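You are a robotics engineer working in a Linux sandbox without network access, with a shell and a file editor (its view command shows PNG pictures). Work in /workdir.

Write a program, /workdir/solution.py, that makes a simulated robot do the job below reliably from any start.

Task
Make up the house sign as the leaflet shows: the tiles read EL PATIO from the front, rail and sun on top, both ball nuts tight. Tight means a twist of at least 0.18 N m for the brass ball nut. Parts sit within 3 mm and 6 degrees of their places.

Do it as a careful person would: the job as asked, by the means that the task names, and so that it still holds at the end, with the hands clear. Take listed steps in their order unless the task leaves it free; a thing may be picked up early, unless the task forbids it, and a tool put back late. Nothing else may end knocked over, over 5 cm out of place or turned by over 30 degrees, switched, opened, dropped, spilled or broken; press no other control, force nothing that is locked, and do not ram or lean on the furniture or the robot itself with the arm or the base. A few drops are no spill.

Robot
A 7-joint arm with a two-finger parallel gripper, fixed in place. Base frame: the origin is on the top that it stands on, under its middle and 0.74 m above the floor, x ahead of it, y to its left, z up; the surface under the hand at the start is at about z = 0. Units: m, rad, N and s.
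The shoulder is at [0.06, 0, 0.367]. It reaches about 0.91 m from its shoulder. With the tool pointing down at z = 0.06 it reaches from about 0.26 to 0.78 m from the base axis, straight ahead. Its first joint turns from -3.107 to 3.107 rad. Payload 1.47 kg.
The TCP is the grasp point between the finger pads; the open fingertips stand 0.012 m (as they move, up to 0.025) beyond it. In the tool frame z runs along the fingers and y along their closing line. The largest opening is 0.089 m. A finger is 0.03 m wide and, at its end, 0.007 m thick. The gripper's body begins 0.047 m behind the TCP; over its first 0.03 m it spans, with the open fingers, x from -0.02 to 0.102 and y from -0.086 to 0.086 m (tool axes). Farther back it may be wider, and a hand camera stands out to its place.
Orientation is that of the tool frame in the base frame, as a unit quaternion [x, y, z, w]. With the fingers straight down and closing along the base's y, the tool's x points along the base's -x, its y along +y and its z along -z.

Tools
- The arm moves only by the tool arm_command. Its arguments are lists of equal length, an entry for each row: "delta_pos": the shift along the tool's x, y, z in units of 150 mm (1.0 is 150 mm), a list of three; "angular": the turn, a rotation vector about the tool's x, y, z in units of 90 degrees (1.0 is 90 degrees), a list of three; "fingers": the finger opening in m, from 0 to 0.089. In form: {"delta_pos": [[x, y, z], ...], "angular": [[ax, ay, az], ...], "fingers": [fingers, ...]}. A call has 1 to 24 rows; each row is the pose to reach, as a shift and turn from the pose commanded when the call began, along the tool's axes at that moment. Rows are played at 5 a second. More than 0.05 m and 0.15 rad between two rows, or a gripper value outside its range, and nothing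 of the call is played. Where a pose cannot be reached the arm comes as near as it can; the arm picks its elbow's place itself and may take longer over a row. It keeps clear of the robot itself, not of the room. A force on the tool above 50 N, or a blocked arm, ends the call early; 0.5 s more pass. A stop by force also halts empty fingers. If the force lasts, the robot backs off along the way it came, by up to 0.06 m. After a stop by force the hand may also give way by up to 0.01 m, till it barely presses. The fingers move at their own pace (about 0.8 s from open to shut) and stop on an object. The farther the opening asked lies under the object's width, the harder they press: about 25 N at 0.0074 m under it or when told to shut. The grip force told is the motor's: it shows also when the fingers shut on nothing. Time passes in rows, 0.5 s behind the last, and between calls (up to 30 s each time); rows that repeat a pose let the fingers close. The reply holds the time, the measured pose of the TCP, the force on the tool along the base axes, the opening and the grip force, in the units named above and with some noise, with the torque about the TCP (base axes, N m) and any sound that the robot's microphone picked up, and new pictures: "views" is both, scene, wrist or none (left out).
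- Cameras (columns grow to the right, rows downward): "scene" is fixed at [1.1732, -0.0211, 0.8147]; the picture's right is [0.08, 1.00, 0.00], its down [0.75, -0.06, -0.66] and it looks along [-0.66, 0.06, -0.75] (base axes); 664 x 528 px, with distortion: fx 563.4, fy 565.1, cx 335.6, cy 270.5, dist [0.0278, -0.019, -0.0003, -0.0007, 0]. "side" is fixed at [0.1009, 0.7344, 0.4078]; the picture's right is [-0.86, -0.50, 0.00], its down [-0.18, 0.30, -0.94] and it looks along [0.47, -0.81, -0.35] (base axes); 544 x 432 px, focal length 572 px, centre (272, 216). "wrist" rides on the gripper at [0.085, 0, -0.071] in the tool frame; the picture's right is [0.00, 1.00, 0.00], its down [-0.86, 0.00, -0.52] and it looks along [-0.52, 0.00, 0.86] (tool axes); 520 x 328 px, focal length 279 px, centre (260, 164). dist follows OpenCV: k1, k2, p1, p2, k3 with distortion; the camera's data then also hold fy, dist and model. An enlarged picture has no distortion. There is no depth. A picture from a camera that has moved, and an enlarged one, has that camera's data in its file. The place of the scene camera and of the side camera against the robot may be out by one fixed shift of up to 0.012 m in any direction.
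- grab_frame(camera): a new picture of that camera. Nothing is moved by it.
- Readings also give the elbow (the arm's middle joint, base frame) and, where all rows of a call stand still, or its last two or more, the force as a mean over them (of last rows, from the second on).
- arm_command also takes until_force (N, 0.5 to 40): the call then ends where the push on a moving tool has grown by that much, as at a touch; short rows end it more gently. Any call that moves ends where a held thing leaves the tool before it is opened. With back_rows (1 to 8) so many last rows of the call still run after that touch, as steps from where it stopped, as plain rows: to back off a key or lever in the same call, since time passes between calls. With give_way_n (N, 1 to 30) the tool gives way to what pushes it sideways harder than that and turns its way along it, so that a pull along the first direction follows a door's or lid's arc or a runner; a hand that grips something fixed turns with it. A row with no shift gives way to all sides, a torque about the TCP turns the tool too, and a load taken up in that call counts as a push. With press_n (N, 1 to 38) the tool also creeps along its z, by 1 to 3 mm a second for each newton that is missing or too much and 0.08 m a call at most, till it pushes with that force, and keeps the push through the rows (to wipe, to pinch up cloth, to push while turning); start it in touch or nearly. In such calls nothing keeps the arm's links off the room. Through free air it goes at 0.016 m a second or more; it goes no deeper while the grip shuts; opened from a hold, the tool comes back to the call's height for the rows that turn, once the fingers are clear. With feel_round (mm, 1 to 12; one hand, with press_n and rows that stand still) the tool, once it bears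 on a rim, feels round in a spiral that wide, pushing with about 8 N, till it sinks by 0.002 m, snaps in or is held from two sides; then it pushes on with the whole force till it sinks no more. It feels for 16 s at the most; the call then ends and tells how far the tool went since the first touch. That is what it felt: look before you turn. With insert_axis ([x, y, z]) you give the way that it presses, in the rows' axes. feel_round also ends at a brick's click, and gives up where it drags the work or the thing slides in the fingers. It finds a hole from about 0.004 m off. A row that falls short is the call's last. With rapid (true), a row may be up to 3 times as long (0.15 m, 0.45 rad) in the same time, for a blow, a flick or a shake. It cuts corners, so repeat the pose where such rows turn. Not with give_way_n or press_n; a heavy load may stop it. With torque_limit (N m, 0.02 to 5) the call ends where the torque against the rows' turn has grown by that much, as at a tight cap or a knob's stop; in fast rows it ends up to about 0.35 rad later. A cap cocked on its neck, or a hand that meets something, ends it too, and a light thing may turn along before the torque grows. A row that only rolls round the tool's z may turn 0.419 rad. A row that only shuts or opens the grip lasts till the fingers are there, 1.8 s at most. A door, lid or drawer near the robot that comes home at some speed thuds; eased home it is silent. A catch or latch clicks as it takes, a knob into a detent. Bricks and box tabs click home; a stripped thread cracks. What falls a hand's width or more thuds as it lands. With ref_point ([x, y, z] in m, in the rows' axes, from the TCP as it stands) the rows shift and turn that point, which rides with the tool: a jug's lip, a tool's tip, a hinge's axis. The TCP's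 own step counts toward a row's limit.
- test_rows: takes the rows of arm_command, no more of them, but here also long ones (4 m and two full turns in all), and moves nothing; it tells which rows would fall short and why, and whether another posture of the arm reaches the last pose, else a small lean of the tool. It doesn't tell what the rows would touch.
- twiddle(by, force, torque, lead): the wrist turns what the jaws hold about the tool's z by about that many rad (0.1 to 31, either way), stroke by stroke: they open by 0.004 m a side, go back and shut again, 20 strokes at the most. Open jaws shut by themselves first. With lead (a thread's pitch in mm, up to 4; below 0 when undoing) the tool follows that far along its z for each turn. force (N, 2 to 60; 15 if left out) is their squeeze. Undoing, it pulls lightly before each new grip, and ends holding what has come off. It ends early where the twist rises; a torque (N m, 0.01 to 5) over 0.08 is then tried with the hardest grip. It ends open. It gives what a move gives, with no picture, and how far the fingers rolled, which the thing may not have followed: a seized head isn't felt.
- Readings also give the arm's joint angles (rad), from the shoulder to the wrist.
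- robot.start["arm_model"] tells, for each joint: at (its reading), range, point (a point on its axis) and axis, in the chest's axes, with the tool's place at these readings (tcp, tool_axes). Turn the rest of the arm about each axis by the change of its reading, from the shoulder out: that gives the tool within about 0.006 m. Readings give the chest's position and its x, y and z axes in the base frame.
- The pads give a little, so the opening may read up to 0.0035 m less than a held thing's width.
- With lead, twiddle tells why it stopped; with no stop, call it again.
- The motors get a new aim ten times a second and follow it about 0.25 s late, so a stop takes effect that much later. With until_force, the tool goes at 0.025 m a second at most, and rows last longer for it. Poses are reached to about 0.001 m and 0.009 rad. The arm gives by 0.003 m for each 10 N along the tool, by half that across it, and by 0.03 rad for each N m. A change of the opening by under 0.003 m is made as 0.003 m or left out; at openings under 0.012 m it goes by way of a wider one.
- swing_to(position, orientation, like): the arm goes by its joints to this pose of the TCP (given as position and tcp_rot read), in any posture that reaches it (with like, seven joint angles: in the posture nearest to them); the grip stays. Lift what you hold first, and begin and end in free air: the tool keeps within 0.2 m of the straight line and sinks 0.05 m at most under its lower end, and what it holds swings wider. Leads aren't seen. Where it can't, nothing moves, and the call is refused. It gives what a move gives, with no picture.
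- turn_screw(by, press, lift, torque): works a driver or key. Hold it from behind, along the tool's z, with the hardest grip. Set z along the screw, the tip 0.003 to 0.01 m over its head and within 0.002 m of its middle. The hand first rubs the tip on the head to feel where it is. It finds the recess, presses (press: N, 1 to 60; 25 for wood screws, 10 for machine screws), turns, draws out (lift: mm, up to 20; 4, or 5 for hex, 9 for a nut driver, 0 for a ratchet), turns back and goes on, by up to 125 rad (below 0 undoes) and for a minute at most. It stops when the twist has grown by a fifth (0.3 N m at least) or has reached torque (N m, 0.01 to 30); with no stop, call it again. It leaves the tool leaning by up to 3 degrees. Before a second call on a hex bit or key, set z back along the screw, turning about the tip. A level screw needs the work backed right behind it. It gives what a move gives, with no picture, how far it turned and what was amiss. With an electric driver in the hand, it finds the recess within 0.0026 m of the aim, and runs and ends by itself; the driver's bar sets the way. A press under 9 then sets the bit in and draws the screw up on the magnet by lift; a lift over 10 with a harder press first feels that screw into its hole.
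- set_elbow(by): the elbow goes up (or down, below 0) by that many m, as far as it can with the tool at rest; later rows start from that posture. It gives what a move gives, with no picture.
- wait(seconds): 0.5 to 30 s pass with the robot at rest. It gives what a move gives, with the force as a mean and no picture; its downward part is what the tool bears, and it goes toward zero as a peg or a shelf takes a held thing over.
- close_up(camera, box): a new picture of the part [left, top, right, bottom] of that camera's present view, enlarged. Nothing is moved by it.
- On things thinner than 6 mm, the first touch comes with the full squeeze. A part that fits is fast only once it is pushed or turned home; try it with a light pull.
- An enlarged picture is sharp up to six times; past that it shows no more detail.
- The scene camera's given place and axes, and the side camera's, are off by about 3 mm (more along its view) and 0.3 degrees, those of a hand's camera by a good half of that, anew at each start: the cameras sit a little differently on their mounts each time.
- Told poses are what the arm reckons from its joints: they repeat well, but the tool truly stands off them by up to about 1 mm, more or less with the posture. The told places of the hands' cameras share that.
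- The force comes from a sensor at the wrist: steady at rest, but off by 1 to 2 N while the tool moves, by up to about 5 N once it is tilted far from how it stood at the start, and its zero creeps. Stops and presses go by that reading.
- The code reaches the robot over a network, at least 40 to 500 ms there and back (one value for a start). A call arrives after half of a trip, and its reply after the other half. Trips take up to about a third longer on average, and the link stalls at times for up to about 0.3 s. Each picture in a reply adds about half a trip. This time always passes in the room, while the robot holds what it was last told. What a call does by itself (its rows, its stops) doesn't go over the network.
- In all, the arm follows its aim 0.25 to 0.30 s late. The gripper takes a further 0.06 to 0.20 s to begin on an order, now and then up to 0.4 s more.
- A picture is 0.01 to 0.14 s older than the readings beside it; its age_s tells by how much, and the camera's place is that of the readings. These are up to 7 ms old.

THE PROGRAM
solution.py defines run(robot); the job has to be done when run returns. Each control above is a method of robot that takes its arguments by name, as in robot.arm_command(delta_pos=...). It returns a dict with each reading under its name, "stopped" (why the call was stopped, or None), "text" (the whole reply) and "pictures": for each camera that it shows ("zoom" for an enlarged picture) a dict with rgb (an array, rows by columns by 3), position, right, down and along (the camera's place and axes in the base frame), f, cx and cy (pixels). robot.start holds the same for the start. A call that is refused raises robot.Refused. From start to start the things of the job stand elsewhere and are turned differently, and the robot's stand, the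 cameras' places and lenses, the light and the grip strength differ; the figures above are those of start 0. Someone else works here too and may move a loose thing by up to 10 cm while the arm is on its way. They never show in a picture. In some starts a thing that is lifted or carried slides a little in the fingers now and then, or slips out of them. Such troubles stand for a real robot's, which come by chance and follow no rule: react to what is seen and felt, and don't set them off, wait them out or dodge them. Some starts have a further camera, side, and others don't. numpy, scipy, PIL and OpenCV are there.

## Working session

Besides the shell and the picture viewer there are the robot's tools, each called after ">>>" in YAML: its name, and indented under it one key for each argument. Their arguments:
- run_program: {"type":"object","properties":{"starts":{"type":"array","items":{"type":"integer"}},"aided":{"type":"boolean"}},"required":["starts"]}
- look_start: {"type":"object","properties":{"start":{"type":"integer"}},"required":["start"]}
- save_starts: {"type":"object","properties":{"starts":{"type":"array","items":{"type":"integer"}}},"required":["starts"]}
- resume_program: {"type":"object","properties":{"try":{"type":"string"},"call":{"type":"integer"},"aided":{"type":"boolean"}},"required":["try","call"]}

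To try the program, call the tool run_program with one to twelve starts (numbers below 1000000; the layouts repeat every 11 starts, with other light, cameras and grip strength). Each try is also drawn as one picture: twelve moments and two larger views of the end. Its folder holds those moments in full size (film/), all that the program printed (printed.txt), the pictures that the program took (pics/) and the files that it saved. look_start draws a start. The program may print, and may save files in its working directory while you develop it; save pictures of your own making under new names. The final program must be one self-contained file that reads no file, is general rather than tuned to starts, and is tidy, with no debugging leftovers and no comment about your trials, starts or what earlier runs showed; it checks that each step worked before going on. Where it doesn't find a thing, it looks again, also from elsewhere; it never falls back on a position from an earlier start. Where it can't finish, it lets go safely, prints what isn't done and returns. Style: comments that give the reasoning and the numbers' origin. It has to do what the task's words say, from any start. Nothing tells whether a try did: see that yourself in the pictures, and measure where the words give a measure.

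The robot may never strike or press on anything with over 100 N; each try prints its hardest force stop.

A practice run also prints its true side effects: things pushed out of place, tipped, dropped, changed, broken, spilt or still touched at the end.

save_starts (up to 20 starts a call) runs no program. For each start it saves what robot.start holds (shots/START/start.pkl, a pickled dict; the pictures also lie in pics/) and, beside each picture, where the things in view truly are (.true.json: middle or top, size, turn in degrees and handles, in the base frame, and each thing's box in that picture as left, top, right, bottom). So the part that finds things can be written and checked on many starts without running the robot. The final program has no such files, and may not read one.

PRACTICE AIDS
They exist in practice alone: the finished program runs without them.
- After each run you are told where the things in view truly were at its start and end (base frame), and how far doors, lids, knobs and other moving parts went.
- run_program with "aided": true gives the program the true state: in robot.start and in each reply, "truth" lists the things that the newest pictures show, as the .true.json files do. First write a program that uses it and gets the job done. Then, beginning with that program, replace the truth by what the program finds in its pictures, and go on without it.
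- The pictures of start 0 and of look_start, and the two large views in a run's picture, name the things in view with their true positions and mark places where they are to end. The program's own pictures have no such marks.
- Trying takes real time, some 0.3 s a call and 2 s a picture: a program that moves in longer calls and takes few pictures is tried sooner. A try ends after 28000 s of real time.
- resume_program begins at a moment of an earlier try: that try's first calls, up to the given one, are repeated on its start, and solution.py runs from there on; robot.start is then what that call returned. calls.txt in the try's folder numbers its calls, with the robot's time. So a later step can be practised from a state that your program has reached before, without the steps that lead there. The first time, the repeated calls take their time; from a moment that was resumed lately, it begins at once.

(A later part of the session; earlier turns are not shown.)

```bash
cd /workdir && cat src/c_search.py src/e_reading.py src/f_bench.py
```

```text
# --------------------------------------------------------------------------------------
# Coarse search: a thing's plan is slid and turned over level slices of the pictures
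# --------------------------------------------------------------------------------------

CELL = 0.003


def flanks(x, y):
    """A rectangle (ranges or half widths, as for box) and its mirror images in x and y."""
    return [box(x, y, 0) * [sx, sy, 1] for sx in (-1, 1) for sy in (-1, 1)]


def surround(x, y, near=0.010, far=0.022):
    return flanks((x + near, x + far), y + far) + flanks(x + far, (y + near, y + far))


def tile_tops(sign):
    return [carry(slot, box(0.015, 0.004, 0)) * [1, sign, 1] for slot in SLOTS]


# A plan is a list of layers: material, height, weight, and where that material should be
# (or, with a negative weight, should not be). A perfect match scores about 1.
FRAME_PLAN = [(iron, 0.025, 0.5, flanks(0.205, 0.008)),
              (iron, 0.010, 0.5, flanks(about(0.15, 0.012), (0.02, 0.042))),
              (iron, 0.010, -0.7, flanks(0.12, (0.03, 0.05)))]
RAIL_PLAN = [(iron, 0.012, 1.0, flanks(0.213, 0.009)), (iron, 0.012, -0.7, flanks(0.2, (0.022, 0.035))),
             (iron, 0.012, -0.2, flanks((0.22, 0.245), 0.009))]
EMPTY_STAND_PLAN = [(wood, 0.010, 1.0, flanks(0.076, 0.060)), (wood, 0.010, -1.0, surround(0.078, 0.063))]
TILE_STAND_PLAN = EMPTY_STAND_PLAN + [(clay, 0.087, 0.4, tile_tops(1)), (clay, 0.087, -0.4, tile_tops(-1))]
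SUN_PLAN = [(wood, 0.010, 0.6, flanks(0.028, 0.023)), (wood, 0.010, -0.6, surround(0.030, 0.025)),
            (brass, 0.048, 0.6, flanks(0.022, 0.003)), (brass, 0.048, -0.4, flanks(0.02, (0.010, 0.018)))]
NUT_PLAN = [(brass, BALL_MIDDLE, 1.0, flanks(0.008, 0.008)),
            (brass, BALL_MIDDLE, -1.0, surround(0.012, 0.012)),
            (wood, BALL_MIDDLE, -0.5, surround(0.012, 0.012))]
LEAFLET_PLAN = [(paper, 0.0, 0.4, [box(0.2, (LEAFLET_FOOT + 0.003, LEAFLET_FOOT + 0.03), 0)]),
                (paper, 0.0, -0.4, [box(0.2, (LEAFLET_FOOT - 0.03, LEAFLET_FOOT - 0.003), 0)]),
                (paper, LEAFLET_HEIGHT / 2, 0.6, [box(0.205, (-0.06, 0.0), 0)]),
                (paper, LEAFLET_HEIGHT / 2, -0.6, flanks((0.215, 0.24), 0.04))]


def search(views, plan, region, yaws, known):
    """The best place for a plan in a region (x and y ranges), as a score and a pose.

    What the known solids or the fingers cover in a picture is left out of it.
    """
    half = int(max(np.linalg.norm(patch[:, :2], axis=1).max()
                   for layer in plan for patch in layer[3]) / CELL) + 2
    xs, ys = (np.arange(low - half * CELL, high + half * CELL, CELL) for low, high in region)
    grid = np.stack(np.meshgrid(xs, ys, 0.0), axis=-1)[:, :, 0]
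    open_parts = [1 - cv2.dilate(view.cover(list(known) + view.hidden), np.ones((3, 3))) for view in views]
    slices = {}
    for material, height, _, _ in plan:
        if (material, height) not in slices:
            total, seen = 0.0, 0.0
            for view, open_part in zip(views, open_parts):
                pixels = view.project(grid + height * UP)[0]
                usable = sample(open_part, pixels) * view.shows(pixels)
                total, seen = total + usable * sample(view.map(material), pixels), seen + usable
            slices[material, height] = (total / np.maximum(seen, 1)).astype(np.float32)

    best = np.full((len(ys) - 2 * half, len(xs) - 2 * half), -np.inf)
    best_yaw = np.zeros(best.shape)
    for yaw in yaws:
        kernels = dict.fromkeys(slices, 0.0)
        for material, height, weight, patches in plan:
            mask = np.zeros((2 * half + 1, 2 * half + 1), np.uint8)
            for patch in placed(turn(z=yaw), patches):
                corners = cv2.convexHull(np.round((patch[:, :2] / CELL + half) * 16).astype(np.int32))
                cv2.fillConvexPoly(mask, corners, 1, shift=4)
            kernels[material, height] += weight * mask / mask.sum()
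        score = sum(cv2.matchTemplate(slices[key], kernel.astype(np.float32), cv2.TM_CCORR)
                    for key, kernel in kernels.items())
        best_yaw[score > best] = yaw
        best = np.maximum(best, score)

    row, column = np.unravel_index(np.argmax(best), best.shape)
    return best[row, column], on_table(xs[column + half], ys[row + half], best_yaw[row, column])


def fit_on_table(views, shape, pose, material, reach, blockers=(), turning=0.1):
    """Refine where a thing stands; returns its pose and the outline's agreement."""
    def moved(values):
        return shift(*pose[:3, 3]) @ on_table(*values) @ shift(*-pose[:3, 3]) @ pose

    values, agreement = fit_outline(views, lambda values, _: placed(moved(values), shape),
                                    [reach, reach, turning], material, reach, blockers)
    return moved(values), agreement


# --------------------------------------------------------------------------------------
# Reading the tiles
# --------------------------------------------------------------------------------------

# Each motif is a list of brush strokes: colour, width and path, in mm from the middle of
# the tile's foot as seen from the front.
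BLUE, YELLOW, RED, GREEN = (0.2, 0.22, 0.55), (0.95, 0.8, 0.15), (0.85, 0.25, 0.15), (0.25, 0.5, 0.25)
MOTIFS = {
    "E": [(BLUE, 5, [(7, 56), (-4, 56), (-4, 21), (7, 21)]), (BLUE, 5, [(-4, 39), (5, 39)])],
    "L": [(BLUE, 5, [(-4, 56), (-4, 21), (7, 21)])],
    "P": [(BLUE, 5, [(-6, 21), (-6, 56), (3, 56), (8, 51), (8, 42), (3, 37), (-6, 37)])],
    "A": [(BLUE, 5, [(-8, 21), (0, 56), (8, 21)]), (BLUE, 5, [(-5, 30), (5, 30)])],
    "T": [(BLUE, 5, [(-7, 56), (7, 56)]), (BLUE, 5, [(0, 56), (0, 21)])],
    "I": [(BLUE, 5, [(0, 21), (0, 56)])],
    "O": [(BLUE, 5, [(-3, 21), (3, 21), (7, 26), (7, 51), (3, 56), (-3, 56), (-7, 51), (-7, 26), (-3, 21)])],
    "lemon": [(YELLOW, 22, [(0, 30), (0, 35)]), (GREEN, 6, [(-10, 55), (-4, 55)]), (GREEN, 6, [(3, 51), (10, 51)])],
    "flower": [(RED, 26, [(0, 38), (0, 38)]), (YELLOW, 8, [(0, 38), (0, 38)])],
}


def painted(strokes):
    """A motif on white, a pixel to the millimetre, from x = -13 to 13 and z = 17 to 58, short of the rail."""
    image = np.ones((42, 27, 3), np.float32)
    for colour, width, path in strokes:
        cv2.polylines(image, [np.array(path, np.int32) + [13, -17]], False, colour, width)
    return cv2.GaussianBlur(image, (0, 0), 1.0)


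def face_of(view, tile):
    """The tile's face as if seen squarely, with a margin for error all round the motif."""
    grid = np.stack(np.meshgrid(np.arange(-16, 17), -4.0, np.arange(12, 64), indexing="ij"), axis=-1)
    face = sample(view.rgb.astype(np.float32), view.project(carry(tile.pose, grid[:, 0].swapaxes(0, 1) / 1000))[0])
    return face / np.percentile(face, 85, axis=(0, 1)).astype(np.float32)


def likeness(face, motif):
    return cv2.matchTemplate(face, painted(MOTIFS[motif]), cv2.TM_CCOEFF_NORMED).max()
# --------------------------------------------------------------------------------------
# The bench: what stands where, and how the hand gets about among it
# --------------------------------------------------------------------------------------

# How each kind of thing is looked for: its shape, the solids whose outline is fitted and
# their material, its plan, the turn after which it looks the same, and how many there are.
Kind = namedtuple("Kind", "shape outline material plan period count")
KINDS = {
    "leaflet": Kind(LEAFLET, LEAFLET_BOARD, paper, LEAFLET_PLAN, 360, 1),
    "frame": Kind(FRAME + THREADS, FRAME, sombre, FRAME_PLAN, 180, 1),
    "rail": Kind(RAIL, RAIL, dusky, RAIL_PLAN, 180, 1),
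    "tile stand": Kind(TILE_STAND, TILE_STAND, ruddy, TILE_STAND_PLAN, 360, 2),
    "sun stand": Kind(SUN_STAND, SUN_STAND, ruddy, SUN_PLAN, 180, 1),
    "nut": Kind(NUT, NUT_AS_SEEN, golden, NUT_PLAN, 1, 2),
}
# How a fallen part may come to rest; a nut may also stay on the base of a stand.
RESTS = {"rail": [np.eye(4), RAIL_LYING, HALF_TURN @ RAIL_LYING],
         "nut": [raised(rest, height) for height in (0, 0.012) for rest in
                 [np.eye(4)] + [turn(z=yaw * DEG) @ NUT_LYING for yaw in range(0, 360, 45)]]}
LEAST_SCORE = 0.6          # true finds score over 0.7, look-alikes under 0.5
WORKPLACE = (0.08, 0.98), (-0.70, 0.55)

# Survey stops: distance and azimuth from the shoulder, and lean. The second round looks
# from between the stops of the first. Their height clears the leaflet by 0.1 m.
SURVEY_HEIGHT = 0.39
SURVEY_ROUNDS = [
    [on_table(0.06, 0, azimuth * DEG) @ shift(radius, 0, SURVEY_HEIGHT) @ pointing_down(0, lean * DEG)
     for radius, azimuth, lean in stops]
    for stops in ([(0.36, 45, 22), (0.38, 8, 22), (0.40, -30, 22), (0.64, -38, 31), (0.66, -8, 31), (0.52, 20, 22)],
                  [(0.48, 62, 10), (0.30, 25, 10), (0.30, -12, 10), (0.50, -55, 10), (0.62, -22, 10), (0.62, 4, 10)])]
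LONGEST_SLIDE = 0.025      # so much lower a part may come to hang in the fingers

ORIENTATIONS = [pointing_down(yaw * DEG, lean * DEG) @ turn(x=roll * DEG) for yaw in range(0, 360, 15)
                for lean in range(-30, 46, 15) for roll in range(-30, 31, 15)]
HAND_SPHERES = spheres(HAND) + [0, 0, 0, 0.003]      # its measures are rougher than the fingers'


def facing(yaw):
    """A liking for orientations: upright above all, and with the camera's side toward yaw."""
    return lambda orientation: np.cos(heading(orientation) - yaw) - 12 * orientation[2, 2]


def turned_toward(pose, yaw):
    """Of a pose and its half turn, the one that heads more nearly that way."""
    return pose if np.cos(heading(pose) - yaw) > 0 else pose @ HALF_TURN


class Bench:
    def __init__(self, hand):
        self.hand, self.arm = hand, hand.arm
        self.things = [Thing("plinth", PLINTH, np.eye(4))]
        self.first_solids = []

    def named(self, name):
        return [thing for thing in self.things if thing.name == name]

    def held_by(self, holder):
        return [thing for thing in self.things if thing.holder is holder]

    def besides(self, *things):
        return [thing for thing in self.things if thing not in things]

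    def is_free(self, part, pose):
        """Whether the part would have ample room at that pose, and be safely on the table.

        The table lies square to the frame, and reaches at least as far as things first stood.
        """
        frame, = self.named("frame")
        used, wanted = (carry(inverse(frame.pose), np.vstack(solids))[:, :2]
                        for solids in (self.first_solids, placed(pose, part.shape)))
        return (np.all((wanted > used.min(axis=0)) & (wanted < used.max(axis=0)))
                and clearance(moved_spheres(pose, part.spheres), self.besides(part)) >= AMPLE)

    # Getting about

    def room(self, tool, joints, opening, ignored=None, slides=(0.0,)):
        """The clearance of the hand, the arm and whatever the hand holds, slid down by so much."""
        load = self.held_by(self.hand)
        balls = [moved_spheres(tool, HAND_SPHERES), moved_spheres(tool, finger_spheres(round(opening, 3))),
                 self.arm.limb_spheres(joints)]
        balls = np.vstack(balls + [moved_spheres(raised(tool @ thing.place, -slide), thing.spheres)
                                   for thing in load for slide in slides])
        return min(np.min(balls[:, 2] - balls[:, 3]), clearance(balls, self.besides(ignored, *load)))

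    def room_at(self, joints):
        return self.room(self.arm.forward(joints)[0], joints, self.hand.opening, slides=(0.0, LONGEST_SLIDE))

    def is_clear(self, first, last, needed):
        """Whether the way between two postures, straight in the joints, has that much room.

        From an end that is itself tighter, the room need only grow step by step.
        """
        count = int(np.abs(last - first).max() / 0.05) + 2
        growth = 0.001 * np.arange(count) - 0.003
        least = np.minimum(self.room_at(first) + growth, self.room_at(last) + growth[::-1]).clip(0, needed)
        return all(self.room_at(joints) > need for joints, need in zip(np.linspace(first, last, count), least))

    def ways_up(self, pose, joints):
        """Heights and postures straight above a pose, as far up as the way is clear."""
        needed = min(0.02, self.room_at(joints)) - 0.004
        ways = [(0.0, joints)]
        for rise in np.arange(0.04, 0.3, 0.04):
            joints = self.arm.solve(raised(pose, rise), joints)
            if joints is None or self.room_at(joints) < needed:
                break
            ways.append((rise, joints))
        return ways

    def travel(self, goal):
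        """Rise as far as need be, swing over and come down on the goal.

        Swinging by the joints also keeps the elbow on top, where the clearances assume it.
        """
        hand, start, final = self.hand, self.hand.aim, self.arm.solve(goal)
        if np.less(gap(start, goal), (0.01, 0.1)).all():
            hand.move(goal)
            return
        if final is None:
            raise Trouble("a pose is out of reach")
        ways = sorted(product(self.ways_up(start, hand.joints), self.ways_up(goal, final)),
                      key=lambda way: way[0][0] + way[1][0])
        for needed, ((up, first), (down, last)) in product((0.02, 0.008), ways):
            if self.is_clear(first, last, needed):
                log("travel", up, down, needed, goal[:3, 3], final)  # dev
                stopped = hand.move(raised(start, up)) or hand.swing(raised(goal, down), last) or hand.move(goal)
                if stopped:
                    raise Trouble(f"the arm was stopped on its way ({stopped})")
                return
        raise Trouble("there is no clear way for the arm")

    def look_at(self, point, distance, liking, zoom=1):
        """A picture of a point, from the best-liked orientation that is within reach and clear."""
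        for orientation in sorted(ORIENTATIONS, key=liking, reverse=True):
            pose = shift(*point - carry(orientation @ self.hand.mount, distance * UP)) @ orientation
            joints = self.arm.solve(pose)
            if joints is not None and self.room_at(joints) > 0.025:
                self.travel(pose)
                return self.hand.look(point, zoom)
        raise Trouble("there is no place to look from")

    def look_from_front(self, point, back, distance):
        """A picture of what stands round a point, looking toward back as far as the reach allows."""
        def frontal(orientation):
            return min((orientation @ self.hand.mount)[:3, 2] @ back, 0.55) - 0.3 * orientation[2, 2]

        return self.look_at(point, distance, frontal, distance / 0.15)

    def views_of(self, thing):
        """Pictures of a thing, taken as they are asked for: from here, then from other sides."""
        if thing.name == "rail":       # only a view from the side shows both its ends
            for angle in (-90, 90):
                yield self.look_at(thing.middle, 0.33, facing(heading(thing.pose) + angle * DEG))
            return
        zoom = np.clip(0.15 / np.ptp(thing.bounds, axis=0).max(), 1, 2.5)
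        yield self.hand.look(thing.middle, zoom)
        for angle in (70, -70, 0):
            yield self.look_at(thing.middle, 0.25, facing(self.arm.azimuth(thing.middle) + angle * DEG), zoom)

    def tour(self, stops):
        """Pictures from survey stops, taken as they are asked for."""
        for stop in stops:
            self.travel(stop)
            yield self.hand.look()

    # Finding things

    def survey(self):
        """Look over the table and find everything; where something is missing, look again."""
        hand, views = self.hand, []
        hand.move(raised(hand.aim, SURVEY_HEIGHT - hand.aim[2, 3]))
        # The elbow may start far to one side. That swing is left to the robot, in one piece.
        for stop in SURVEY_ROUNDS[0]:
            with suppress(Trouble):
                hand.swing(stop, self.arm.solve(stop), splits=0)
                break
        for stops in SURVEY_ROUNDS:
            del self.things[1:]
            views += self.tour(stops)
            missing = self.find_all(views)
            if not missing:
                self.first_solids = solids_of(self.things[1:])
                return
        raise Trouble(f"found no {missing}")

    def find_all(self, views):
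        """Find the things from the largest down; returns the name of one that is missing."""
        known = PLINTH[:1]
        for name, kind in KINDS.items():
            yaws = np.arange(0, kind.period, 3) * DEG
            for _ in range(kind.count):
                score, pose = search(views, kind.plan, WORKPLACE, yaws, known)
                log("found", name, score, pose[:2, 3], heading(pose) / DEG)  # dev
                if score < LEAST_SCORE:
                    return name
                thing = Thing(name, kind.shape, pose)
                self.things.append(thing)
                if name == "tile stand":
                    self.things += [Thing("tile", TILE, slot, thing) for slot in SLOTS]
                if name == "sun stand":
                    self.things.append(Thing("sun", SUN, SUN_SLOT, thing))
                self.refine(thing, views, 0.06 if name == "leaflet" else 0.012)
                known = known + placed(thing.pose, kind.outline) + solids_of(self.held_by(thing))
        # The front of the sign is the side that the leaflet and the tiles face.
        front = np.angle(sum(np.exp(1j * heading(thing.pose))
                             for thing in self.named("leaflet") + self.named("tile stand")))
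        for thing in self.named("frame") + self.named("rail") + self.named("sun stand"):
            thing.place = turned_toward(thing.place, front)
        return None

    def find_again(self, thing):
        """Find a thing that was moved or fell: near its last place first, then all over the table."""
        kind, point = KINDS[thing.name], thing.position * [1, 1, 0]
        plan = EMPTY_STAND_PLAN if thing.name == "tile stand" else kind.plan
        reach = 0.6 if thing.name == "nut" else 0.14        # a nut rolls
        region = [np.clip(about(middle, reach), *limits) for middle, limits in zip(point, WORKPLACE)]
        self.hand.set_fingers(FULLY_OPEN)
        nearby = (self.look_at(point, 0.40, facing(self.arm.azimuth(point) + angle * DEG)) for angle in (0, 70, -70))
        for view in chain(nearby, *map(self.tour, SURVEY_ROUNDS)):
            score, pose = search([view], plan, region, np.arange(0, min(kind.period, 180), 3) * DEG,
                                 self.blockers(thing, *self.held_by(thing)))
            log("again", thing.name, score, pose[:2, 3], heading(pose) / DEG)  # dev
            keep("again " + thing.name, view)  # dev
            if score > LEAST_SCORE and self.settle(thing, turned_toward(pose, heading(thing.pose))):
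                return
        raise Trouble(f"the {thing.name} is gone")

    def settle(self, thing, pose):
        """Tell from two sides how a thing rests about that place; returns whether it is there."""
        kind, thing.place = KINDS[thing.name], pose
        views = list(islice(self.views_of(thing), 3))
        keep("settle " + thing.name, (views, pose))  # dev
        fits = [fit_on_table(views, kind.outline, pose @ rest, kind.material, 0.015, self.blockers(thing))
                for rest in RESTS.get(thing.name, [np.eye(4)])]
        thing.place, agreement = max(fits, key=lambda fit: fit[1])
        log("settle", thing.name, np.round([fit[1] for fit in fits], 2), thing.middle, thing.pose[:3, 2])  # dev
        return agreement > 0.5

    def blockers(self, *things):
        """The solids that may hide, or lie behind, the outline of these things."""
        others = self.besides(self.things[0], *things)
        return PLINTH[:1] + [solid for thing in others for solid in placed(
            thing.pose, LEAFLET_BOARD if thing.name == "leaflet" else thing.shape)]

    def refine(self, thing, views, reach, needed=0.0):
        """Fit a thing that stands on the table to the views; returns whether it agrees that well."""
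        kind = KINDS[thing.name]
        pose, agreement = fit_on_table(views, kind.outline, thing.pose, kind.material, reach, self.blockers(thing))
        log("refine", thing.name, agreement, pose[:3, 3], heading(pose) / DEG)  # dev
        if agreement >= needed:
            thing.place = pose
        return agreement >= needed

    def measure(self, part, view, reach):
        """Fit a part that sits in a holder to the view; returns its pose and the agreement."""
        outline, material = {"rail": (RAIL, dusky), "nut": (NUT_AS_SEEN, golden), "sun": (SUN, golden)}.get(
            part.name, (TILE_TOP, glowing))
        pose, agreement = fit_on_table([view], outline, part.pose, material, reach, turning=0.01)
        log("measure", part.name, agreement, (inverse(part.pose) @ pose)[:2, 3] * 1000)  # dev
        return pose, agreement

    def calibrate(self):
        """Find the frame closely, and with it how the camera sits on its mount.

        Seen with the hand turned three ways, the camera's error moves the frame three ways,
        so the two can be told apart.
        """
        frame, = self.named("frame")
        views = []
        for end, turns in ((0.17, (-100, 0, 100)), (-0.17, (100, 0, -100))):
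            point = carry(frame.pose, [end, 0, 0.03])
            views += [self.look_at(point, 0.27, facing(self.arm.azimuth(point) + angle * DEG), 2)
                      for angle in turns]

        def correction(values):
            return shift(*values[3:6]) @ turn(*values[6:])

        # The outline brings the model near; the bright screw heads then give the sharper fix.
        for shape, material in ((FRAME, sombre), (SCREW_HEADS, steel)):
            values, agreement = fit_outline(
                views, lambda values, _: placed(frame.pose @ on_table(*values[:3]), shape),
                [0.005, 0.005, 0.02] + [0.002] * 3 + [0.004] * 3, material, 0.006, self.blockers(frame),
                lambda values, view: view.told @ correction(values))
            log("calibrate", agreement, values * 1000)  # dev
            if agreement < 0.5:
                raise Trouble("the frame could not be measured")
            frame.place = frame.pose @ on_table(*values[:3])
        self.hand.correction = correction(values)

    def read_tiles(self, wanted):
        """Name the tiles by their motifs, sharing out the wanted ones as they fit best."""
        tiles = self.named("tile")
        scores = np.zeros((len(tiles), len(wanted)))
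        for distance in (0.27, 0.22, 0.32):
            for stand in self.named("tile stand"):
                view = self.look_from_front(stand.position + 0.05 * UP, stand.pose[:3, 1], distance)
                self.refine(stand, [view], 0.008)
                for tile in self.held_by(stand):
                    face = face_of(view, tile)
                    keep("face", face)  # dev
                    scores[tiles.index(tile)] = [likeness(face, motif) for motif in wanted]
            rows, columns = linear_sum_assignment(scores, maximize=True)
            log("read", [wanted[column] for column in columns], scores[rows, columns], "\n", scores.round(2))  # dev
            if scores[rows, columns].min() > 0.5:
                for row, column in zip(rows, columns):
                    tiles[row].name = wanted[column] + " tile"
                return
        raise Trouble("the tiles could not be read")
```

```bash
cd /workdir && cat src/g_job.py
```

```text
# --------------------------------------------------------------------------------------
# Grips
# --------------------------------------------------------------------------------------

# The tool's pose on the part, the part's width there, and the opening for coming and going.
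Grip = namedtuple("Grip", "pose width opening")
HOVER = 0.11           # lifts a tile's foot from its slot over the other tiles, even after a slide


def pinch(height, yaw, lean, width, play, spot=0.012, aside=0.0, axes=np.eye(4)):
    """The grip that puts a spot of the pads at that height on the part's axis, or on that of other axes.

    The spot lies so far behind the fingertips, and so far aside toward the camera.
    """
    pose = shift(z=height) @ pointing_down(yaw * DEG, lean * DEG) @ shift(-aside, 0, spot - finger_tip(width))
    return Grip(axes @ pose, width, width + 2 * play)


def across_lying_nut(yaw, lean):
    """The grip on the two points that stand out farthest toward the pads, which stop just over the table."""
    axes = inverse(NUT_LYING) @ turn(z=yaw * DEG)
    points = carry(inverse(axes), np.vstack(NUT))
    first, last = points[points[:, 1].argmin()], points[points[:, 1].argmax()]
    return pinch(0.012, 0, lean, last[1] - first[1], 0.004, 0.0075, -0.008 * np.sign(lean),
                 axes @ shift(*(first + last)[:2] / 2))


def leans(largest, step=5):
    """Least first; leaning toward the camera's side keeps the part in view and the camera high."""
    return sorted(range(-largest, largest + 1, step), key=lambda lean: max(lean, -3 * lean))


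# Grips are listed best first: deep, so that a slide does not end in a fall, and upright.
# A tile is taken by its faces, which leaves room for its neighbours. At the edge of reach
# the hand leans far along the row, and has to grip higher to pass over the next tile.
FACE_GRIPS = [pinch(TILE_HEIGHT - depth, yaw, lean, TILE_THICKNESS, 0.009)
              for depth, most in ((0.028, 10), (0.020, 20), (0.012, 55), (0.006, 55), (0.001, 55))
              for lean in leans(most) for yaw in (180, 0)]
EDGE_GRIPS = [pinch(TILE_HEIGHT - depth, yaw, lean, TILE_WIDTH, 0.006)
              for depth in (0.024, 0.012) for lean in leans(45) for yaw in (90, -90)]
RAIL_GRIPS = [pinch(0.016, yaw, 0, RAIL_WIDTH, 0.010) for yaw in (180, 0)]
SUN_GRIPS = [pinch(height, yaw, lean, SUN_THICKNESS, 0.009)
             for lean in leans(40, 10) for height in (0.032, 0.038) for yaw in (180, 0)]
NUT_GRIPS = [pinch(BALL_MIDDLE, yaw, lean, 2 * BALL_RADIUS, 0.007, spot)
             for lean in leans(60, 10) for spot in (0.022, 0.016, 0.010) for yaw in range(0, 360, 15)]
TURNING_GRIPS = [pinch(BALL_MIDDLE, yaw, 0, 2 * BALL_RADIUS, 0.007, 0.016) for yaw in range(0, 360, 15)]
GRIPS = {"rail": RAIL_GRIPS, "nut": NUT_GRIPS, "sun": SUN_GRIPS}

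# A part that lies on its side is pinched along the axis that it fell about, with a corner of
# the pads and at a slant, so that the hand clears the table before and after standing it up.
# For the rail that is on the ends of the sun's socket, 2 mm clear of both bar and table.
LYING_RAIL_GRIPS = [pinch(0.020, -90 * side, lean * side, 0.029, 0.006, 0.0, -0.015 * side,
                          shift(y=0.030 * np.cos(lean * DEG) - 0.009))
                    for lean in (65, 75, 90) for side in (1, -1)]
LYING_NUT_GRIPS = [pinch(BALL_MIDDLE, yaw, lean, 2 * BALL_RADIUS, play, 0.009, 0.008 * np.sign(lean))
                   for play in (0.007, 0.004) for lean in (60, 50, 70, -40) for yaw in (180, 0)]
# Where those have no room, it is first carried off by its top and its foot.
SPARE_RAIL_GRIPS = [pinch(0.012, yaw, 0, 0.032, 0.005, 0.009, axes=inverse(RAIL_LYING) @ shift(y=-0.007))
                    for yaw in (180, 0)]
SPARE_NUT_GRIPS = [across_lying_nut(way + yaw, lean) for lean in leans(60, 10)
                   for yaw in (0, 90, 75, -75, 60, -60, 45, -45, 30, -30) for way in (0, 180)]
# For each: how it lies, how it may be set up, and those two kinds of grip.
FALLEN = {"rail": (RAIL_LYING, RAIL_SET_UP, LYING_RAIL_GRIPS, SPARE_RAIL_GRIPS),
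          "nut": (NUT_LYING, [np.eye(4)], LYING_NUT_GRIPS, SPARE_NUT_GRIPS)}
ROOMY, TIGHT = 0.004, 0.0012       # the hand's clearance: as wished for, and the arm's own error


def backed_off(part, tool, distance):
    """Nuts are come at along the fingers, so also under an overhang; the rest from above."""
    return tool @ shift(z=-distance) if part.name == "nut" else raised(tool, distance)


# --------------------------------------------------------------------------------------
# The job
# --------------------------------------------------------------------------------------

# The leaflet's steps 2 to 4, pocket by pocket from the reader's left.
TILE_STEPS = [["lemon", "E", "L", "flower"], ["P", "A", "T"], ["I", "O", "lemon"]]

NUT_LEAD_IN = 0.008        # so far a nut drops over its stud before the thread takes
THREAD_TURNS = 6           # of 1 mm each; a nut that stops before half of them is jammed
# In N m, with a margin over the 0.18 asked for; less of one if the pads slip on the ball.
TORQUES = [0.25] * 5 + [0.22] * 2 + [0.2] * 2

# Offsets in mm along and across the pads, tried in turn when a part meets the rim; the
# chamfers catch about 2 mm. They reach farthest along the pads, where a part can swing.
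OFFSETS = [(0, 0), (3, 0), (-3, 0), (0, 2), (0, -2), (6, 0), (-6, 0), (3, 2), (-3, -2), (3, -2), (-3, 2),
           (9, 0), (-9, 0)]
RIM = 0.0065           # from the middle of a slot, socket or hole to the flat beside it
HOME = 0.003           # a part this near to its seat has arrived


class Seat(namedtuple("Seat", "holder place depth")):
    """Where a part goes: what holds it (None for the table), its place there, how deep it slides in."""

    @property
    def pose(self):
        return self.holder.pose @ self.place if self.holder else self.place


class Job:
    def __init__(self, robot):
        self.hand = Hand(robot)
        self.bench = Bench(self.hand)
        self.to_do = [motif + " tile" for motif in chain(*TILE_STEPS)] + ["rail", "nut", "nut", "sun"]

    # Planning

    def suits(self, part, grip, pose, margin):
        """Whether the hand can come to the part at that pose with that grip, and leave again."""
        joints = None
        for distance, opening, needed in [(0, grip.width, 0.001)] + [
                (distance, grip.opening, margin) for distance in (0, 0.015, 0.04, HOVER)]:
            tool = backed_off(part, pose @ grip.pose, distance)
            joints = self.hand.arm.solve(tool, joints)
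            if joints is None or self.bench.room(tool, joints, opening, part) < needed:
                return False
        return True

    def plan(self, part, seats, grips=None):
        """The best grip that suits the part both where it is and in one of the seats, with that seat."""
        grips = grips or GRIPS.get(part.name, FACE_GRIPS + EDGE_GRIPS)
        for margin, grip in product((ROOMY, TIGHT) if part.upright else (TIGHT,), grips):
            if self.suits(part, grip, part.pose, margin):
                for seat in seats:
                    if self.suits(part, grip, seat.pose, margin):
                        return grip, seat
        return None

    def free_slots(self, tile):
        """The empty slots of the stands from which the tile could be taken by its faces."""
        return [Seat(stand, slot @ way, POCKET_DEPTH)
                for stand in self.bench.named("tile stand") for slot in SLOTS
                if all(gap(other.place, slot)[0] > 0.01 for other in self.bench.held_by(stand))
                and any(self.suits(tile, grip, stand.pose @ slot, ROOMY) for grip in FACE_GRIPS[:50])
                for way in (np.eye(4), HALF_TURN)]

    def free_ground(self, part):
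        """Open places on the table, the nearest first. The long rail stays in the line in which it lies."""
        here = on_table(*part.middle[:2], heading(part.pose))
        spacing, yaws = (0.02, (0, 180)) if part.name == "rail" else (0.05, range(0, 360, 60))
        steps = sorted(product(np.arange(-9, 10) * spacing, repeat=2), key=np.linalg.norm)
        places = (shift(*step) @ here @ turn(z=yaw * DEG) for step in steps for yaw in yaws)
        return (place for place in places if self.bench.is_free(part, place))

    def rescue(self, part):
        """A plan for standing a fallen part up or, failing that, for laying it where that can be done."""
        lying, set_up, grips, spare_grips = FALLEN[part.name]
        places = list(islice(self.free_ground(part), 80))
        plan = self.plan(part, [Seat(None, place @ rest, 0.0) for rest in set_up for place in places], grips)
        if plan is None:
            handy = (Seat(None, place @ lying, 0.0) for place in self.free_ground(part) if any(
                all(self.suits(part, grip, place @ rest, TIGHT) for rest in (set_up[-1], lying)) for grip in grips[:6]))
            plan = self.plan(part, list(islice(handy, 20)), spare_grips)
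        if plan is None:
            raise Trouble(f"there is no way to pick up the fallen {part.name}")
        return plan

    def make_room(self, part, seats):
        """Where no grip suits, move the tile to another slot, or else its neighbours; returns a plan."""
        for _ in range(4 if part.shape is TILE else 0):
            near = [tile for tile in self.bench.held_by(part.holder) if gap(tile.pose, part.pose)[0] < 0.06]
            for tile in sorted(near, key=lambda tile: tile is not part):
                slots = [slot for slot in self.free_slots(tile) if gap(slot.pose, part.pose)[0] > 0.06]
                if self.plan(tile, slots):
                    log("park", tile.name)  # dev
                    self.bring(tile, slots)
                    break
            plan = self.plan(part, seats)
            if plan:
                return plan
        raise Trouble(f"there is no way to grip the {part.name}")

    # Moving one part

    def bring(self, part, seats):
        """Take the part to one of the seats, going after it if it is moved or slips away."""
        bench, needed = self.bench, 0.7
        for _ in range(10):
            grip, seat = (self.plan(part, seats) or self.make_room(part, seats)) if part.upright else self.rescue(part)
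            log("grip", part.name, rotation_vector(grip.pose), grip.pose[:3, 3], grip.width, seat.pose[:3, 3])  # dev
            before = part.pose
            if not self.look_closely(part, grip, needed):
                bench.find_again(part.holder or part)
                needed = 0.5
            elif gap(before, part.pose)[0] < 0.005:      # or else the plan is stale
                try:
                    self.transfer(part, grip, seat)
                    if seat.holder:
                        return
                except Mishap as mishap:
                    print(f"The {part.name} is tried again: {mishap}.")
                if part.holder is None:
                    bench.find_again(part)
        raise Trouble(f"the {part.name} could not be brought to its place")

    def look_closely(self, part, grip, needed):
        """Measure the part just before it is gripped; returns whether it was where expected."""
        bench, base = self.bench, part.holder or part
        self.hand.set_fingers(FULLY_OPEN)
        if part.name != "rail":
            bench.travel(backed_off(part, part.pose @ grip.pose, HOVER))
        for view in islice(bench.views_of(base), 2):
            if bench.refine(base, [view], 0.008, needed):
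                if part.shape is not TILE:
                    return True
                pose, agreement = bench.measure(part, view, 0.003)      # it has some play in its slot
                if agreement >= needed:
                    part.place = inverse(base.pose) @ pose
                    return True
        return False

    def transfer(self, part, grip, seat):
        """Grip the part and set it in the seat. If that fails, the hand still ends empty and raised."""
        origin = Seat(part.holder, part.place, POCKET_DEPTH if part.holder else 0.0)
        self.take(part, grip)
        try:
            self.lift(part)
            self.put(part, grip, seat)
        except (Trouble, self.hand.robot.Refused):
            self.put_back(part, grip, origin)
            raise
        self.let_go(part, grip, seat)
        if seat.holder:
            self.inspect(part)

    def take(self, part, grip):
        hand, tool = self.hand, part.pose @ grip.pose
        hand.set_fingers(grip.opening)
        self.bench.travel(backed_off(part, tool, HOVER))
        hand.move(tool, 0.01, until_force=6)
        slack = inverse(hand.pose) @ tool
        if np.linalg.norm(slack[:3, 3]) < 0.003:
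            hand.set_fingers(0.0)
        if abs(hand.opening - grip.width) > 0.004:
            self.let_go(part, grip, Seat(part.holder, part.place, 0.0))
            raise Mishap("the fingers missed it")
        # Closing centres the part between the pads; along them it stays where it stood.
        hand.gripped = hand.opening
        part.seat(hand, shift(slack[0, 3], 0, slack[2, 3]) @ turn(y=rotation_vector(slack)[1]) @ inverse(grip.pose))
        keep("shut " + part.name, (hand.look(carry(hand.pose, [0, 0, 0.03]), 1.5), part.place))  # dev

    def lift(self, part):
        """Slowly out of the slot, then up."""
        hand, tool = self.hand, self.hand.aim
        if hand.move(backed_off(part, tool, 0.02), 0.004) or hand.move(backed_off(part, tool, HOVER), 0.02):
            raise Mishap("it did not come free")

    def put(self, part, grip, seat):
        hand, bench = self.hand, self.bench
        bench.travel(raised(seat.pose @ inverse(part.place), HOVER))
        if seat.holder in bench.named("tile stand") and not any(
                bench.refine(seat.holder, [view], 0.008, 0.5) for view in islice(bench.views_of(seat.holder), 2)):
            raise Trouble("a tile stand is no longer where it was")
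        keep("held " + part.name, (hand.look(carry(hand.pose, [0, 0, 0.03]), 1.5), part.place))  # dev
        if part.shape is TILE:      # pass the neighbours on the side that has more room
            tool = max((seat.pose @ shift(x) @ inverse(part.place) for x in (0, -0.0025, 0.0025, -0.006, 0.006)),
                       key=lambda tool: bench.room(raised(tool, 0.04), hand.joints, grip.width))
            bench.travel(raised(tool, HOVER))
            hand.move(raised(tool, seat.depth + 0.012), 0.01, until_force=4)
        if not self.insert(part, seat):
            raise Mishap("it did not go into its place")

    def insert(self, part, seat):
        """Feel the part into its seat; returns whether it got there."""
        hand, goal, slid = self.hand, seat.pose, None
        across = hand.aim[:3, 1]

        def attempt(offset, rise):
            tool = shift(*offset) @ goal @ inverse(part.place)
            height = hand.aim[2, 3] - tool[2, 3]
            height = min(max(height, seat.depth), HOVER - rise) + rise
            hand.move(raised(hand.aim, tool[2, 3] + height - hand.aim[2, 3]), 0.005)
            hand.move(raised(tool, height), 0.005)
            hand.move(raised(tool, min(height, seat.depth + 0.012)), 0.01, until_force=4)
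            log("attempt", offset * 1000)  # dev
            return self.feel_down(part, tool, seat)

        for along, sideways in OFFSETS:
            offset = (along * np.cross(across, UP) + sideways * across) / 1000
            height = attempt(offset, 0.003)
            if slid is None and HOME <= height < seat.depth + LONGEST_SLIDE:
                # It may have slid in the fingers. A touch on the flat of the rim tells how far.
                if part.name != "nut" or height < seat.depth + HOME:
                    height = attempt(offset + RIM * goal[:3, 1], min(height, seat.depth) + 0.003)
                slid = height - seat.depth
                log("slid", slid * 1000)  # dev
                part.place = inverse(hand.pose) @ raised(part.pose, -slid)
                if part.name == "nut" and slid > HOME:      # a ball that slides also turns
                    return False
                height = attempt(offset, 0.003)
            if height < HOME:
                return height > -HOME        # or else it went down beside its place
        return False

    def feel_down(self, part, tool, seat):
        """Lower the part until it stops, and return its height over the seat.

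        The push is light until the part is past the chamfer, since a corner on the rim would
        turn it in the fingers. Between pushes the hand gives way to the side force.
        """
        hand, unloaded = self.hand, self.hand.force
        heights = [np.inf, part.position[2] - seat.pose[2, 3]]
        while heights[-2] - heights[-1] > 0.0003 and heights[-1] > HOME / 2:
            hand.move(raised(tool, -0.006), 0.001, until_force=4 if heights[-1] > seat.depth - 0.002 else 9)
            heights.append(part.position[2] - seat.pose[2, 3])
            log("feel", part.name, (inverse(seat.pose) @ part.pose)[:3, 3] * 1000, hand.force - unloaded)  # dev
            tool = shift(*(hand.force - unloaded)[:2] * 0.0002) @ tool
        return heights[-1]

    def put_back(self, part, grip, origin):
        """Set down, where it came from, whatever is still in the fingers, and let go."""
        hand, tool = self.hand, origin.pose @ grip.pose
        hand.gripped = None
        if hand.opening > 0.002:
            on_its_way_up = backed_off(part, tool, gap(tool, hand.aim)[0])
            if gap(on_its_way_up, hand.aim)[0] > 0.01:
                hand.move(raised(hand.aim, 0.05))
                self.bench.travel(backed_off(part, tool, HOVER))
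            hand.move(tool, 0.004, until_force=3)
            if origin.holder and hand.opening > 0.002:
                self.insert(part, origin)
        elif origin.holder is None:
            origin = Seat(None, shift(*(hand.pose - tool)[:2, 3]) @ origin.place, 0.0)     # it fell here
        self.let_go(part, grip, origin)

    def let_go(self, part, grip, seat):
        hand = self.hand
        hand.set_fingers(grip.opening)
        part.seat(seat.holder, seat.place)
        left = gap(seat.pose @ grip.pose, hand.aim)[0]
        hand.move(backed_off(part, hand.aim, max(HOVER - left, 0)))

    def inspect(self, part):
        """See that the part, now let go, sits in its place."""
        self.hand.set_fingers(FULLY_OPEN)
        for view in self.bench.views_of(part):
            keep("placed " + part.name, (view, part.pose))  # dev
            pose, agreement = self.bench.measure(part, view, 0.005)
            if agreement > 0.4 and gap(pose, part.pose)[0] < 0.0035:
                return
        raise Trouble(f"the {part.name} is not seen in its place")

    def tighten(self, nut):
        """Spin the nut down; it is tight once a fresh try meets the torque without turning."""
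        hand, seat = self.hand, Seat(nut.holder, nut.place, 0.0)
        plan = self.plan(nut, [seat], TURNING_GRIPS)
        if plan is None:
            raise Trouble("there is no room to turn a nut")
        grip, rolled = plan[0], 0.0
        self.bench.travel(raised(nut.pose @ grip.pose, 0.05))
        hand.set_fingers(grip.opening)
        hand.move(nut.pose @ grip.pose, 0.01, until_force=6)
        for torque in TORQUES:
            reply = hand.note(hand.robot.twiddle(by=31.0, lead=1.0, torque=torque))
            hand.aim = hand.pose
            log("twiddled", (inverse(nut.pose @ grip.pose) @ hand.pose)[:3, 3] * 1000)  # dev
            rolled += reply["fingers rolled"]
            tight = "torque asked" in (reply["stopped"] or "") and reply["fingers rolled"] < 0.3
            if tight:
                break
        self.let_go(nut, grip, seat._replace(place=shift(seat.place[0, 3], 0, POST_TOP + RAIL_HEIGHT)))
        if not tight or rolled < THREAD_TURNS * np.pi:
            raise Trouble("a nut does not screw down tight")
        self.inspect(nut)

    # The leaflet's steps

    def set_tiles(self, frame):
        pockets = iter(POCKETS)
        for step in TILE_STEPS:
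            moves = []
            for motif, pocket in zip(step, pockets):
                # Of two alike the nearer goes first, which frees a slot within easy reach.
                tile = min((tile for tile in self.bench.named(motif + " tile") if tile.holder is not frame),
                           key=lambda tile: np.linalg.norm(tile.position))
                moves.append((tile, [Seat(frame, pocket, POCKET_DEPTH)]))
            # A tile that can only be taken by its edges goes in before its neighbours, but
            # after the others, whose slots it may need.
            awkward = np.array([self.plan(*move, FACE_GRIPS) is None for move in moves])
            beside = np.convolve(awkward, [1, 0, 1])[1:-1] > 0
            for index in np.argsort(np.where(awkward, 1, 2 * beside), kind="stable"):
                tile, seats = moves[index]
                self.bring(tile, seats)
                self.to_do.remove(tile.name)

    def set_nuts(self, frame):
        for x in POSTS:
            stud = shift(x, 0, STUD_TOP - NUT_LEAD_IN)
            nut = min((nut for nut in self.bench.named("nut") if nut.holder is None),
                      key=lambda nut: gap(nut.pose, frame.pose @ stud)[0])
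            self.bring(nut, [Seat(frame, stud @ turn(z=yaw * DEG), NUT_LEAD_IN) for yaw in range(0, 360, 30)])
            self.tighten(nut)
            self.to_do.remove("nut")

    def read_sign(self, frame):
        """Read the finished sign from the front, half by half; this also leaves the hand clear of it."""
        for side in (-1, 1):
            view = self.bench.look_from_front(carry(frame.pose, [side * 0.095, 0, 0.06]), frame.pose[:3, 1], 0.27)
            keep("final", view)  # dev
            for tile in self.bench.held_by(frame):
                if tile.shape is TILE and tile.place[0, 3] * side > 0:
                    score = likeness(face_of(view, tile), tile.name.split()[0])
                    log("sign", tile.name, score)  # dev
                    if score < 0.6:
                        raise Trouble(f"the {tile.name} cannot be read in its place")

    def make_sign(self):
        bench = self.bench
        bench.survey()
        bench.calibrate()
        bench.read_tiles(list(chain(*TILE_STEPS)))
        (frame,), (rail,), (sun,) = bench.named("frame"), bench.named("rail"), bench.named("sun")
        self.set_tiles(frame)
        self.bring(rail, [Seat(frame, shift(z=POST_TOP) @ way, STUD_TOP - POST_TOP) for way in (np.eye(4), HALF_TURN)])
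        self.to_do.remove("rail")
        self.set_nuts(frame)
        self.bring(sun, [Seat(rail, SOCKET @ way, POCKET_DEPTH) for way in (np.eye(4), HALF_TURN)])
        self.to_do.remove("sun")
        self.read_sign(frame)


def run(robot):
    job = Job(robot)
    try:
        job.make_sign()
        print("The sign is made up.")
    except (Trouble, robot.Refused) as trouble:
        log(_traceback.format_exc())  # dev
        print(f"Stopped: {trouble}. Not done: {', '.join(job.to_do) or 'the last check'}.")
```

```bash
cd /workdir && cat src/z_dev.py x_drop2.py x_drop.py off.py lg.sh build.py ed.py kd.py
```

```text
# ---- development only ----
import pickle as _pickle, time as _time, traceback as _traceback
np.set_printoptions(precision=4, suppress=True, linewidth=200)
_log = open("log.txt", "w")
_count = [0, 0]
_t0 = _time.time()
def log(*words):
    print(*[round(float(w), 4) if isinstance(w, (float, np.floating)) else w for w in words], file=_log, flush=True)
def _plain(x):
    if isinstance(x, View):
        return dict(view=True, jpg=cv2.imencode(".png", x.rgb)[1], f=x.f, middle=x.middle, told=x.told, pose=x.pose, tool=x.tool, opening=x.opening)
    if isinstance(x, (list, tuple)):
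        return [_plain(y) for y in x]
    return x
_kept = open("kept.pkl", "wb")
def keep(tag, what):
    _count[0] += 1
    log("keep", _count[0], tag)
    _pickle.dump((_count[0], tag, _plain(what), [(t.name, t.pose, getattr(t.holder, "name", "hand" if t.holder else None)) for t in _job[0].bench.things], _truth[0]), _kept); _kept.flush()
_job = []
_truth = [None]
_init = Job.__init__
def _job_init(self, robot):
    _job.append(self); _init(self, robot)
Job.__init__ = _job_init
_view_init = View.__init__
def _vinit(self, picture, told, correction, tool, opening):
    _view_init(self, picture, told, correction, tool, opening); self.opening = opening
View.__init__ = _vinit
_refine = Bench.refine
def _refine2(self, thing, views, *a, **k):
    if len(views) < 3: keep("refine " + thing.name, (views, thing.pose))
    return _refine(self, thing, views, *a, **k)
Bench.refine = _refine2
def _mid(m): return carry(m.pose, (m.bounds[0] + m.bounds[1]) / 2)
def _same(mine, true):
    if mine.endswith("tile"): return true.endswith("tile") and (mine == "tile" or true.replace("letter ", "") == mine.lower())
    return {"rail": "top rail", "nut": "brass ball nut", "sun": "sun crest", "tile stand": "tile stand", "leaflet": "house sign leaflet"}.get(mine) == true
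class _Robot:
    def __init__(self, robot):
        self._r = robot; self.start = robot.start; self.Refused = robot.Refused
    def __getattr__(self, name):
        def call(**k):
            r = getattr(self._r, name)(**k)
            _count[1] += 1
            if r.get("truth") is not None and name in ("grab_frame", "close_up"):
                tr = r["truth"]; tr = tr["things"] if isinstance(tr, dict) else tr
                _truth[0] = tr
                for t in tr:
                    if "centre" not in t: continue
                    mine = [(np.linalg.norm(_mid(m) - t["centre"]), m) for m in _job[0].bench.things if _same(m.name, t["name"])]
                    if mine:
                        d, m = min(mine, key=lambda p: p[0]); held = m.holder is _job[0].hand
                        if held or d > 0.004 or t.get("tilt", 0) > 2:
                            e = t["centre"] - _mid(m)
                            log("   TRUE", "HELD" if held else "OFF", t["name"], t["centre"], "err", (e @ (_job[0].hand.pose if held else m.pose)[:3, :3] * 1000).round(1), "yaw", t["yaw"], round(heading(m.pose) / DEG), "tilt", t.get("tilt"))
            if "position" in r and name != "wait":
                extra = {a: b for a, b in k.items() if a not in ("delta_pos", "angular", "fingers", "position", "orientation", "like")}
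                log(f"  [{_count[1]}] {name[:5]} t{r['t']} n{len(k.get('fingers', []))}", extra or "", r["position"], "F", r["force"], "M", r["ft_torque"], "o", r["opening"], "q", r["joint angles"], r["stopped"] or "")
                lines = [l for l in r["text"].split("\n") if l.split(":")[0] not in ("t", "position", "tcp_rot", "force", "ft_torque", "opening", "grip_force", "joint angles", "elbow", "chest position", "chest axes")]
                if lines: log("     TEXT", " | ".join(lines))
            return r
        return call
_run = run
def run(robot):
    try:
        _run(_Robot(robot))
    except Exception:
        log(_traceback.format_exc()); print(_traceback.format_exc().strip().split("\n")[-1][-110:])
        try:
            _Robot(robot).wait(seconds=2); _Robot(robot).grab_frame(camera="scene"); _Robot(robot).grab_frame(camera="wrist")
        except Exception: pass
    print("real", round(_time.time() - _t0), "cpu", round(_time.process_time()), "calls", _count[1])
_rng = np.random.default_rng(int(_time.time()))
_dropped = []
_lift = Job.lift
def _lift2(self, part):
    _lift(self, part)
    if part.name in ("rail", "nut") and part not in _dropped:
        _dropped.append(part); hand = self.hand; p = part.pose; g = hand.gripped
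        if part.name == "rail":
            frame, = self.bench.named("frame"); s = 1 if (p[:3, 1] @ frame.pose[:3, 1]) * _rng.choice([-1, -1, 1]) > 0 else -1
            goal = shift(*(frame.pose[:3, 1] * 0.01)) @ raised(p, -0.06) @ turn(x=s * 40 * DEG)
        else:
            a = _rng.uniform(0, 6.28); goal = shift(*p[:3, 3]) @ turn(0.4 * np.cos(a), 0.4 * np.sin(a)) @ shift(*-p[:3, 3]) @ p
            if self.bench.room(goal @ inverse(part.place), hand.joints, 0.04) < 0.01: goal = p
        log("DROP", part.name)
        hand.move(goal @ inverse(part.place)); hand.set_fingers(0.05); hand.move(raised(hand.aim, 0.04)); hand.set_fingers(0.0); raise Mishap("TEST drop")
Job.lift = _lift2
_rng = np.random.default_rng(int(_time.time()))
_dropped = []
_lift = Job.lift
def _lift2(self, part):
    _lift(self, part)
    if part.name in ("rail", "nut") and part not in _dropped:
        _dropped.append(part); hand = self.hand; p = part.pose; g = hand.gripped
        if part.name == "rail":
            frame, = self.bench.named("frame"); s = 1 if (p[:3, 1] @ frame.pose[:3, 1]) * _rng.choice([-1, -1, 1]) > 0 else -1
            goal = shift(*(frame.pose[:3, 1] * 0.01)) @ raised(p, -0.06) @ turn(x=s * 40 * DEG)
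        else:
            a = _rng.uniform(0, 6.28); goal = shift(*p[:3, 3]) @ turn(0.4 * np.cos(a), 0.4 * np.sin(a)) @ shift(*-p[:3, 3]) @ p
            if self.bench.room(goal @ inverse(part.place), hand.joints, 0.04) < 0.01: goal = p
        log("DROP", part.name)
        hand.move(goal @ inverse(part.place)); hand.set_fingers(0.05); hand.move(raised(hand.aim, 0.04)); hand.set_fingers(0.0); raise Mishap("TEST drop")
Job.lift = _lift2
def _no_tiles(self, frame):
    self.to_do = self.to_do[10:]
Job.set_tiles = _no_tiles
Job.read_sign = lambda self, frame: None
def _no_tighten(self, nut): pass
Job.tighten = _no_tighten
_bring = Job.bring
Job.bring = lambda self, part, seats: None if part.name == "sun" else _bring(self, part, seats)
Bench.read_tiles = lambda self, wanted: None
from kd import *
class FakeRobot:
    def __init__(s,st): s.start=pickle.load(open(f'/workdir/shots/{st%11}/start.pkl','rb'))
def jobat(run,th):
    job=Job(FakeRobot(int(run.split('start')[1]))); T=things(th); job.bench.things=T
    for t,(n,p,h) in zip(T,th):
        if h and h!='hand':
            H=min([x for x in T if x.name==h],key=lambda x:np.linalg.norm(x.position-t.position)); t.seat(H,inverse(H.pose)@p)
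    return job
def last(run,tag=None): return list(kept(run,tag))[-1]
def why(job,part,tool,opening):
    j=job.hand.arm.solve(tool)
    if j is None: return 'reach'
    balls=np.vstack([moved_spheres(tool,np.vstack([HAND_SPHERES,finger_spheres(round(opening,3))])),job.hand.arm.limb_spheres(j)])
    d,n=min([(t.clearance(balls),t.name) for t in job.bench.besides(part)]+[(np.min(balls[:,2]-balls[:,3]),'table')]); return f'{n} {d*1000:.1f}'
#!/bin/bash
# lg.sh run [from-regex] : compact log
awk "/${2:-.}/{f=1} f" /workdir/runs/$1/log.txt | sed "s/joints allow a turn about the tool's z of: \[[-0-9., ]*\]\( | \)\?//; s/mean force: \[[-0-9., ]*\]\( | \)\?//; s/: the force on the tool changed by as much.*/ TOUCH/" | grep -v '^ *TEXT *$' | grep -v 'TEXT stopped in row [0-9]* TOUCH' | grep -v '^keep' | cut -c1-${3:-260}
import sys,re
final='final' in sys.argv
names=['a_head','b_shapes','c_vision','c_search','d_arm','e_reading','f_bench','g_job']
parts=[open(f'/workdir/src/{n}.py').read().strip('\n') for n in names]
if final:
    parts=['\n'.join(l for l in p.split('\n') if not l.rstrip().endswith('# dev')) for p in parts]
else:
    parts.append(open('/workdir/src/z_dev.py').read().strip('\n'))
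    parts+=[open(a).read() for a in sys.argv[1:]]
open('/workdir/solution.py','w').write('\n\n\n'.join(parts)+'\n')
compile(open('/workdir/solution.py').read(),'solution.py','exec')
def sub(f,a,b):
    f='/workdir/src/'+f+'.py'; s=open(f).read(); assert s.count(a)==1,(f,a,s.count(a)); open(f,'w').write(s.replace(a,b))
def span(f,a,b,new):
    f='/workdir/src/'+f+'.py'; s=open(f).read(); i=s.index(a); j=s.index(b,i) if b else len(s); open(f,'w').write(s[:i]+new+s[j:])
from dev import *
V=src('a_head','b_shapes','c_vision','c_search','d_arm','e_reading','f_bench','g_job'); V['log']=lambda *a:None; V['keep']=lambda *a:None
globals().update(V)
def unplain(x):
    if isinstance(x,dict) and x.get('view'):
        v=View(dict(rgb=cv2.imdecode(x['jpg'],1),f=x['f'],cx=x['middle'][0]+.5,cy=x['middle'][1]+.5),x['told'],inverse(x['told'])@x['pose'],x['tool'],x['opening']); v.opening=x['opening']; return v
    if isinstance(x,list): return [unplain(y) for y in x]
    return x
SHAPES=dict(plinth=PLINTH,sun=SUN,**{k:v.shape for k,v in KINDS.items()})
TR=[None]
def kept(run,tag=None):
    f=open(f'/workdir/runs/{run}/kept.pkl','rb')
    while True:
        try: n,t,w,th,*tr=pickle.load(f); TR[0]=tr[0] if tr else None
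        except EOFError: return
        if tag is None or t.startswith(tag): yield n,t,unplain(w),th
def things(th): return [Thing(n,SHAPES.get(n,TILE),p) for n,p,h in th]
def draw(items,out='pics/m1.png',scale=1.0,cols=3,gamma=0.7):
    "items: (view, solids, blockers[, text])"
    def d(k,im):
        v,S,B=items[k][:3]
        if S:
            a,b,t,n=outline(v,S,B); X=np.vstack(S); px=v.project(X[a]*(1-t)+X[b]*t)[0]
            for p in (px+0.5)*scale-0.5: cv2.circle(im,(int(p[0]*8),int(p[1]*8)),5,(255,0,255),-1,cv2.LINE_AA,3)
        if len(items[k])>3: cv2.putText(im,items[k][3],(5,14),0,0.5,(255,255,0),1)
    show([i[0].rgb for i in items],out,scale,gamma,cols,0,d)
```

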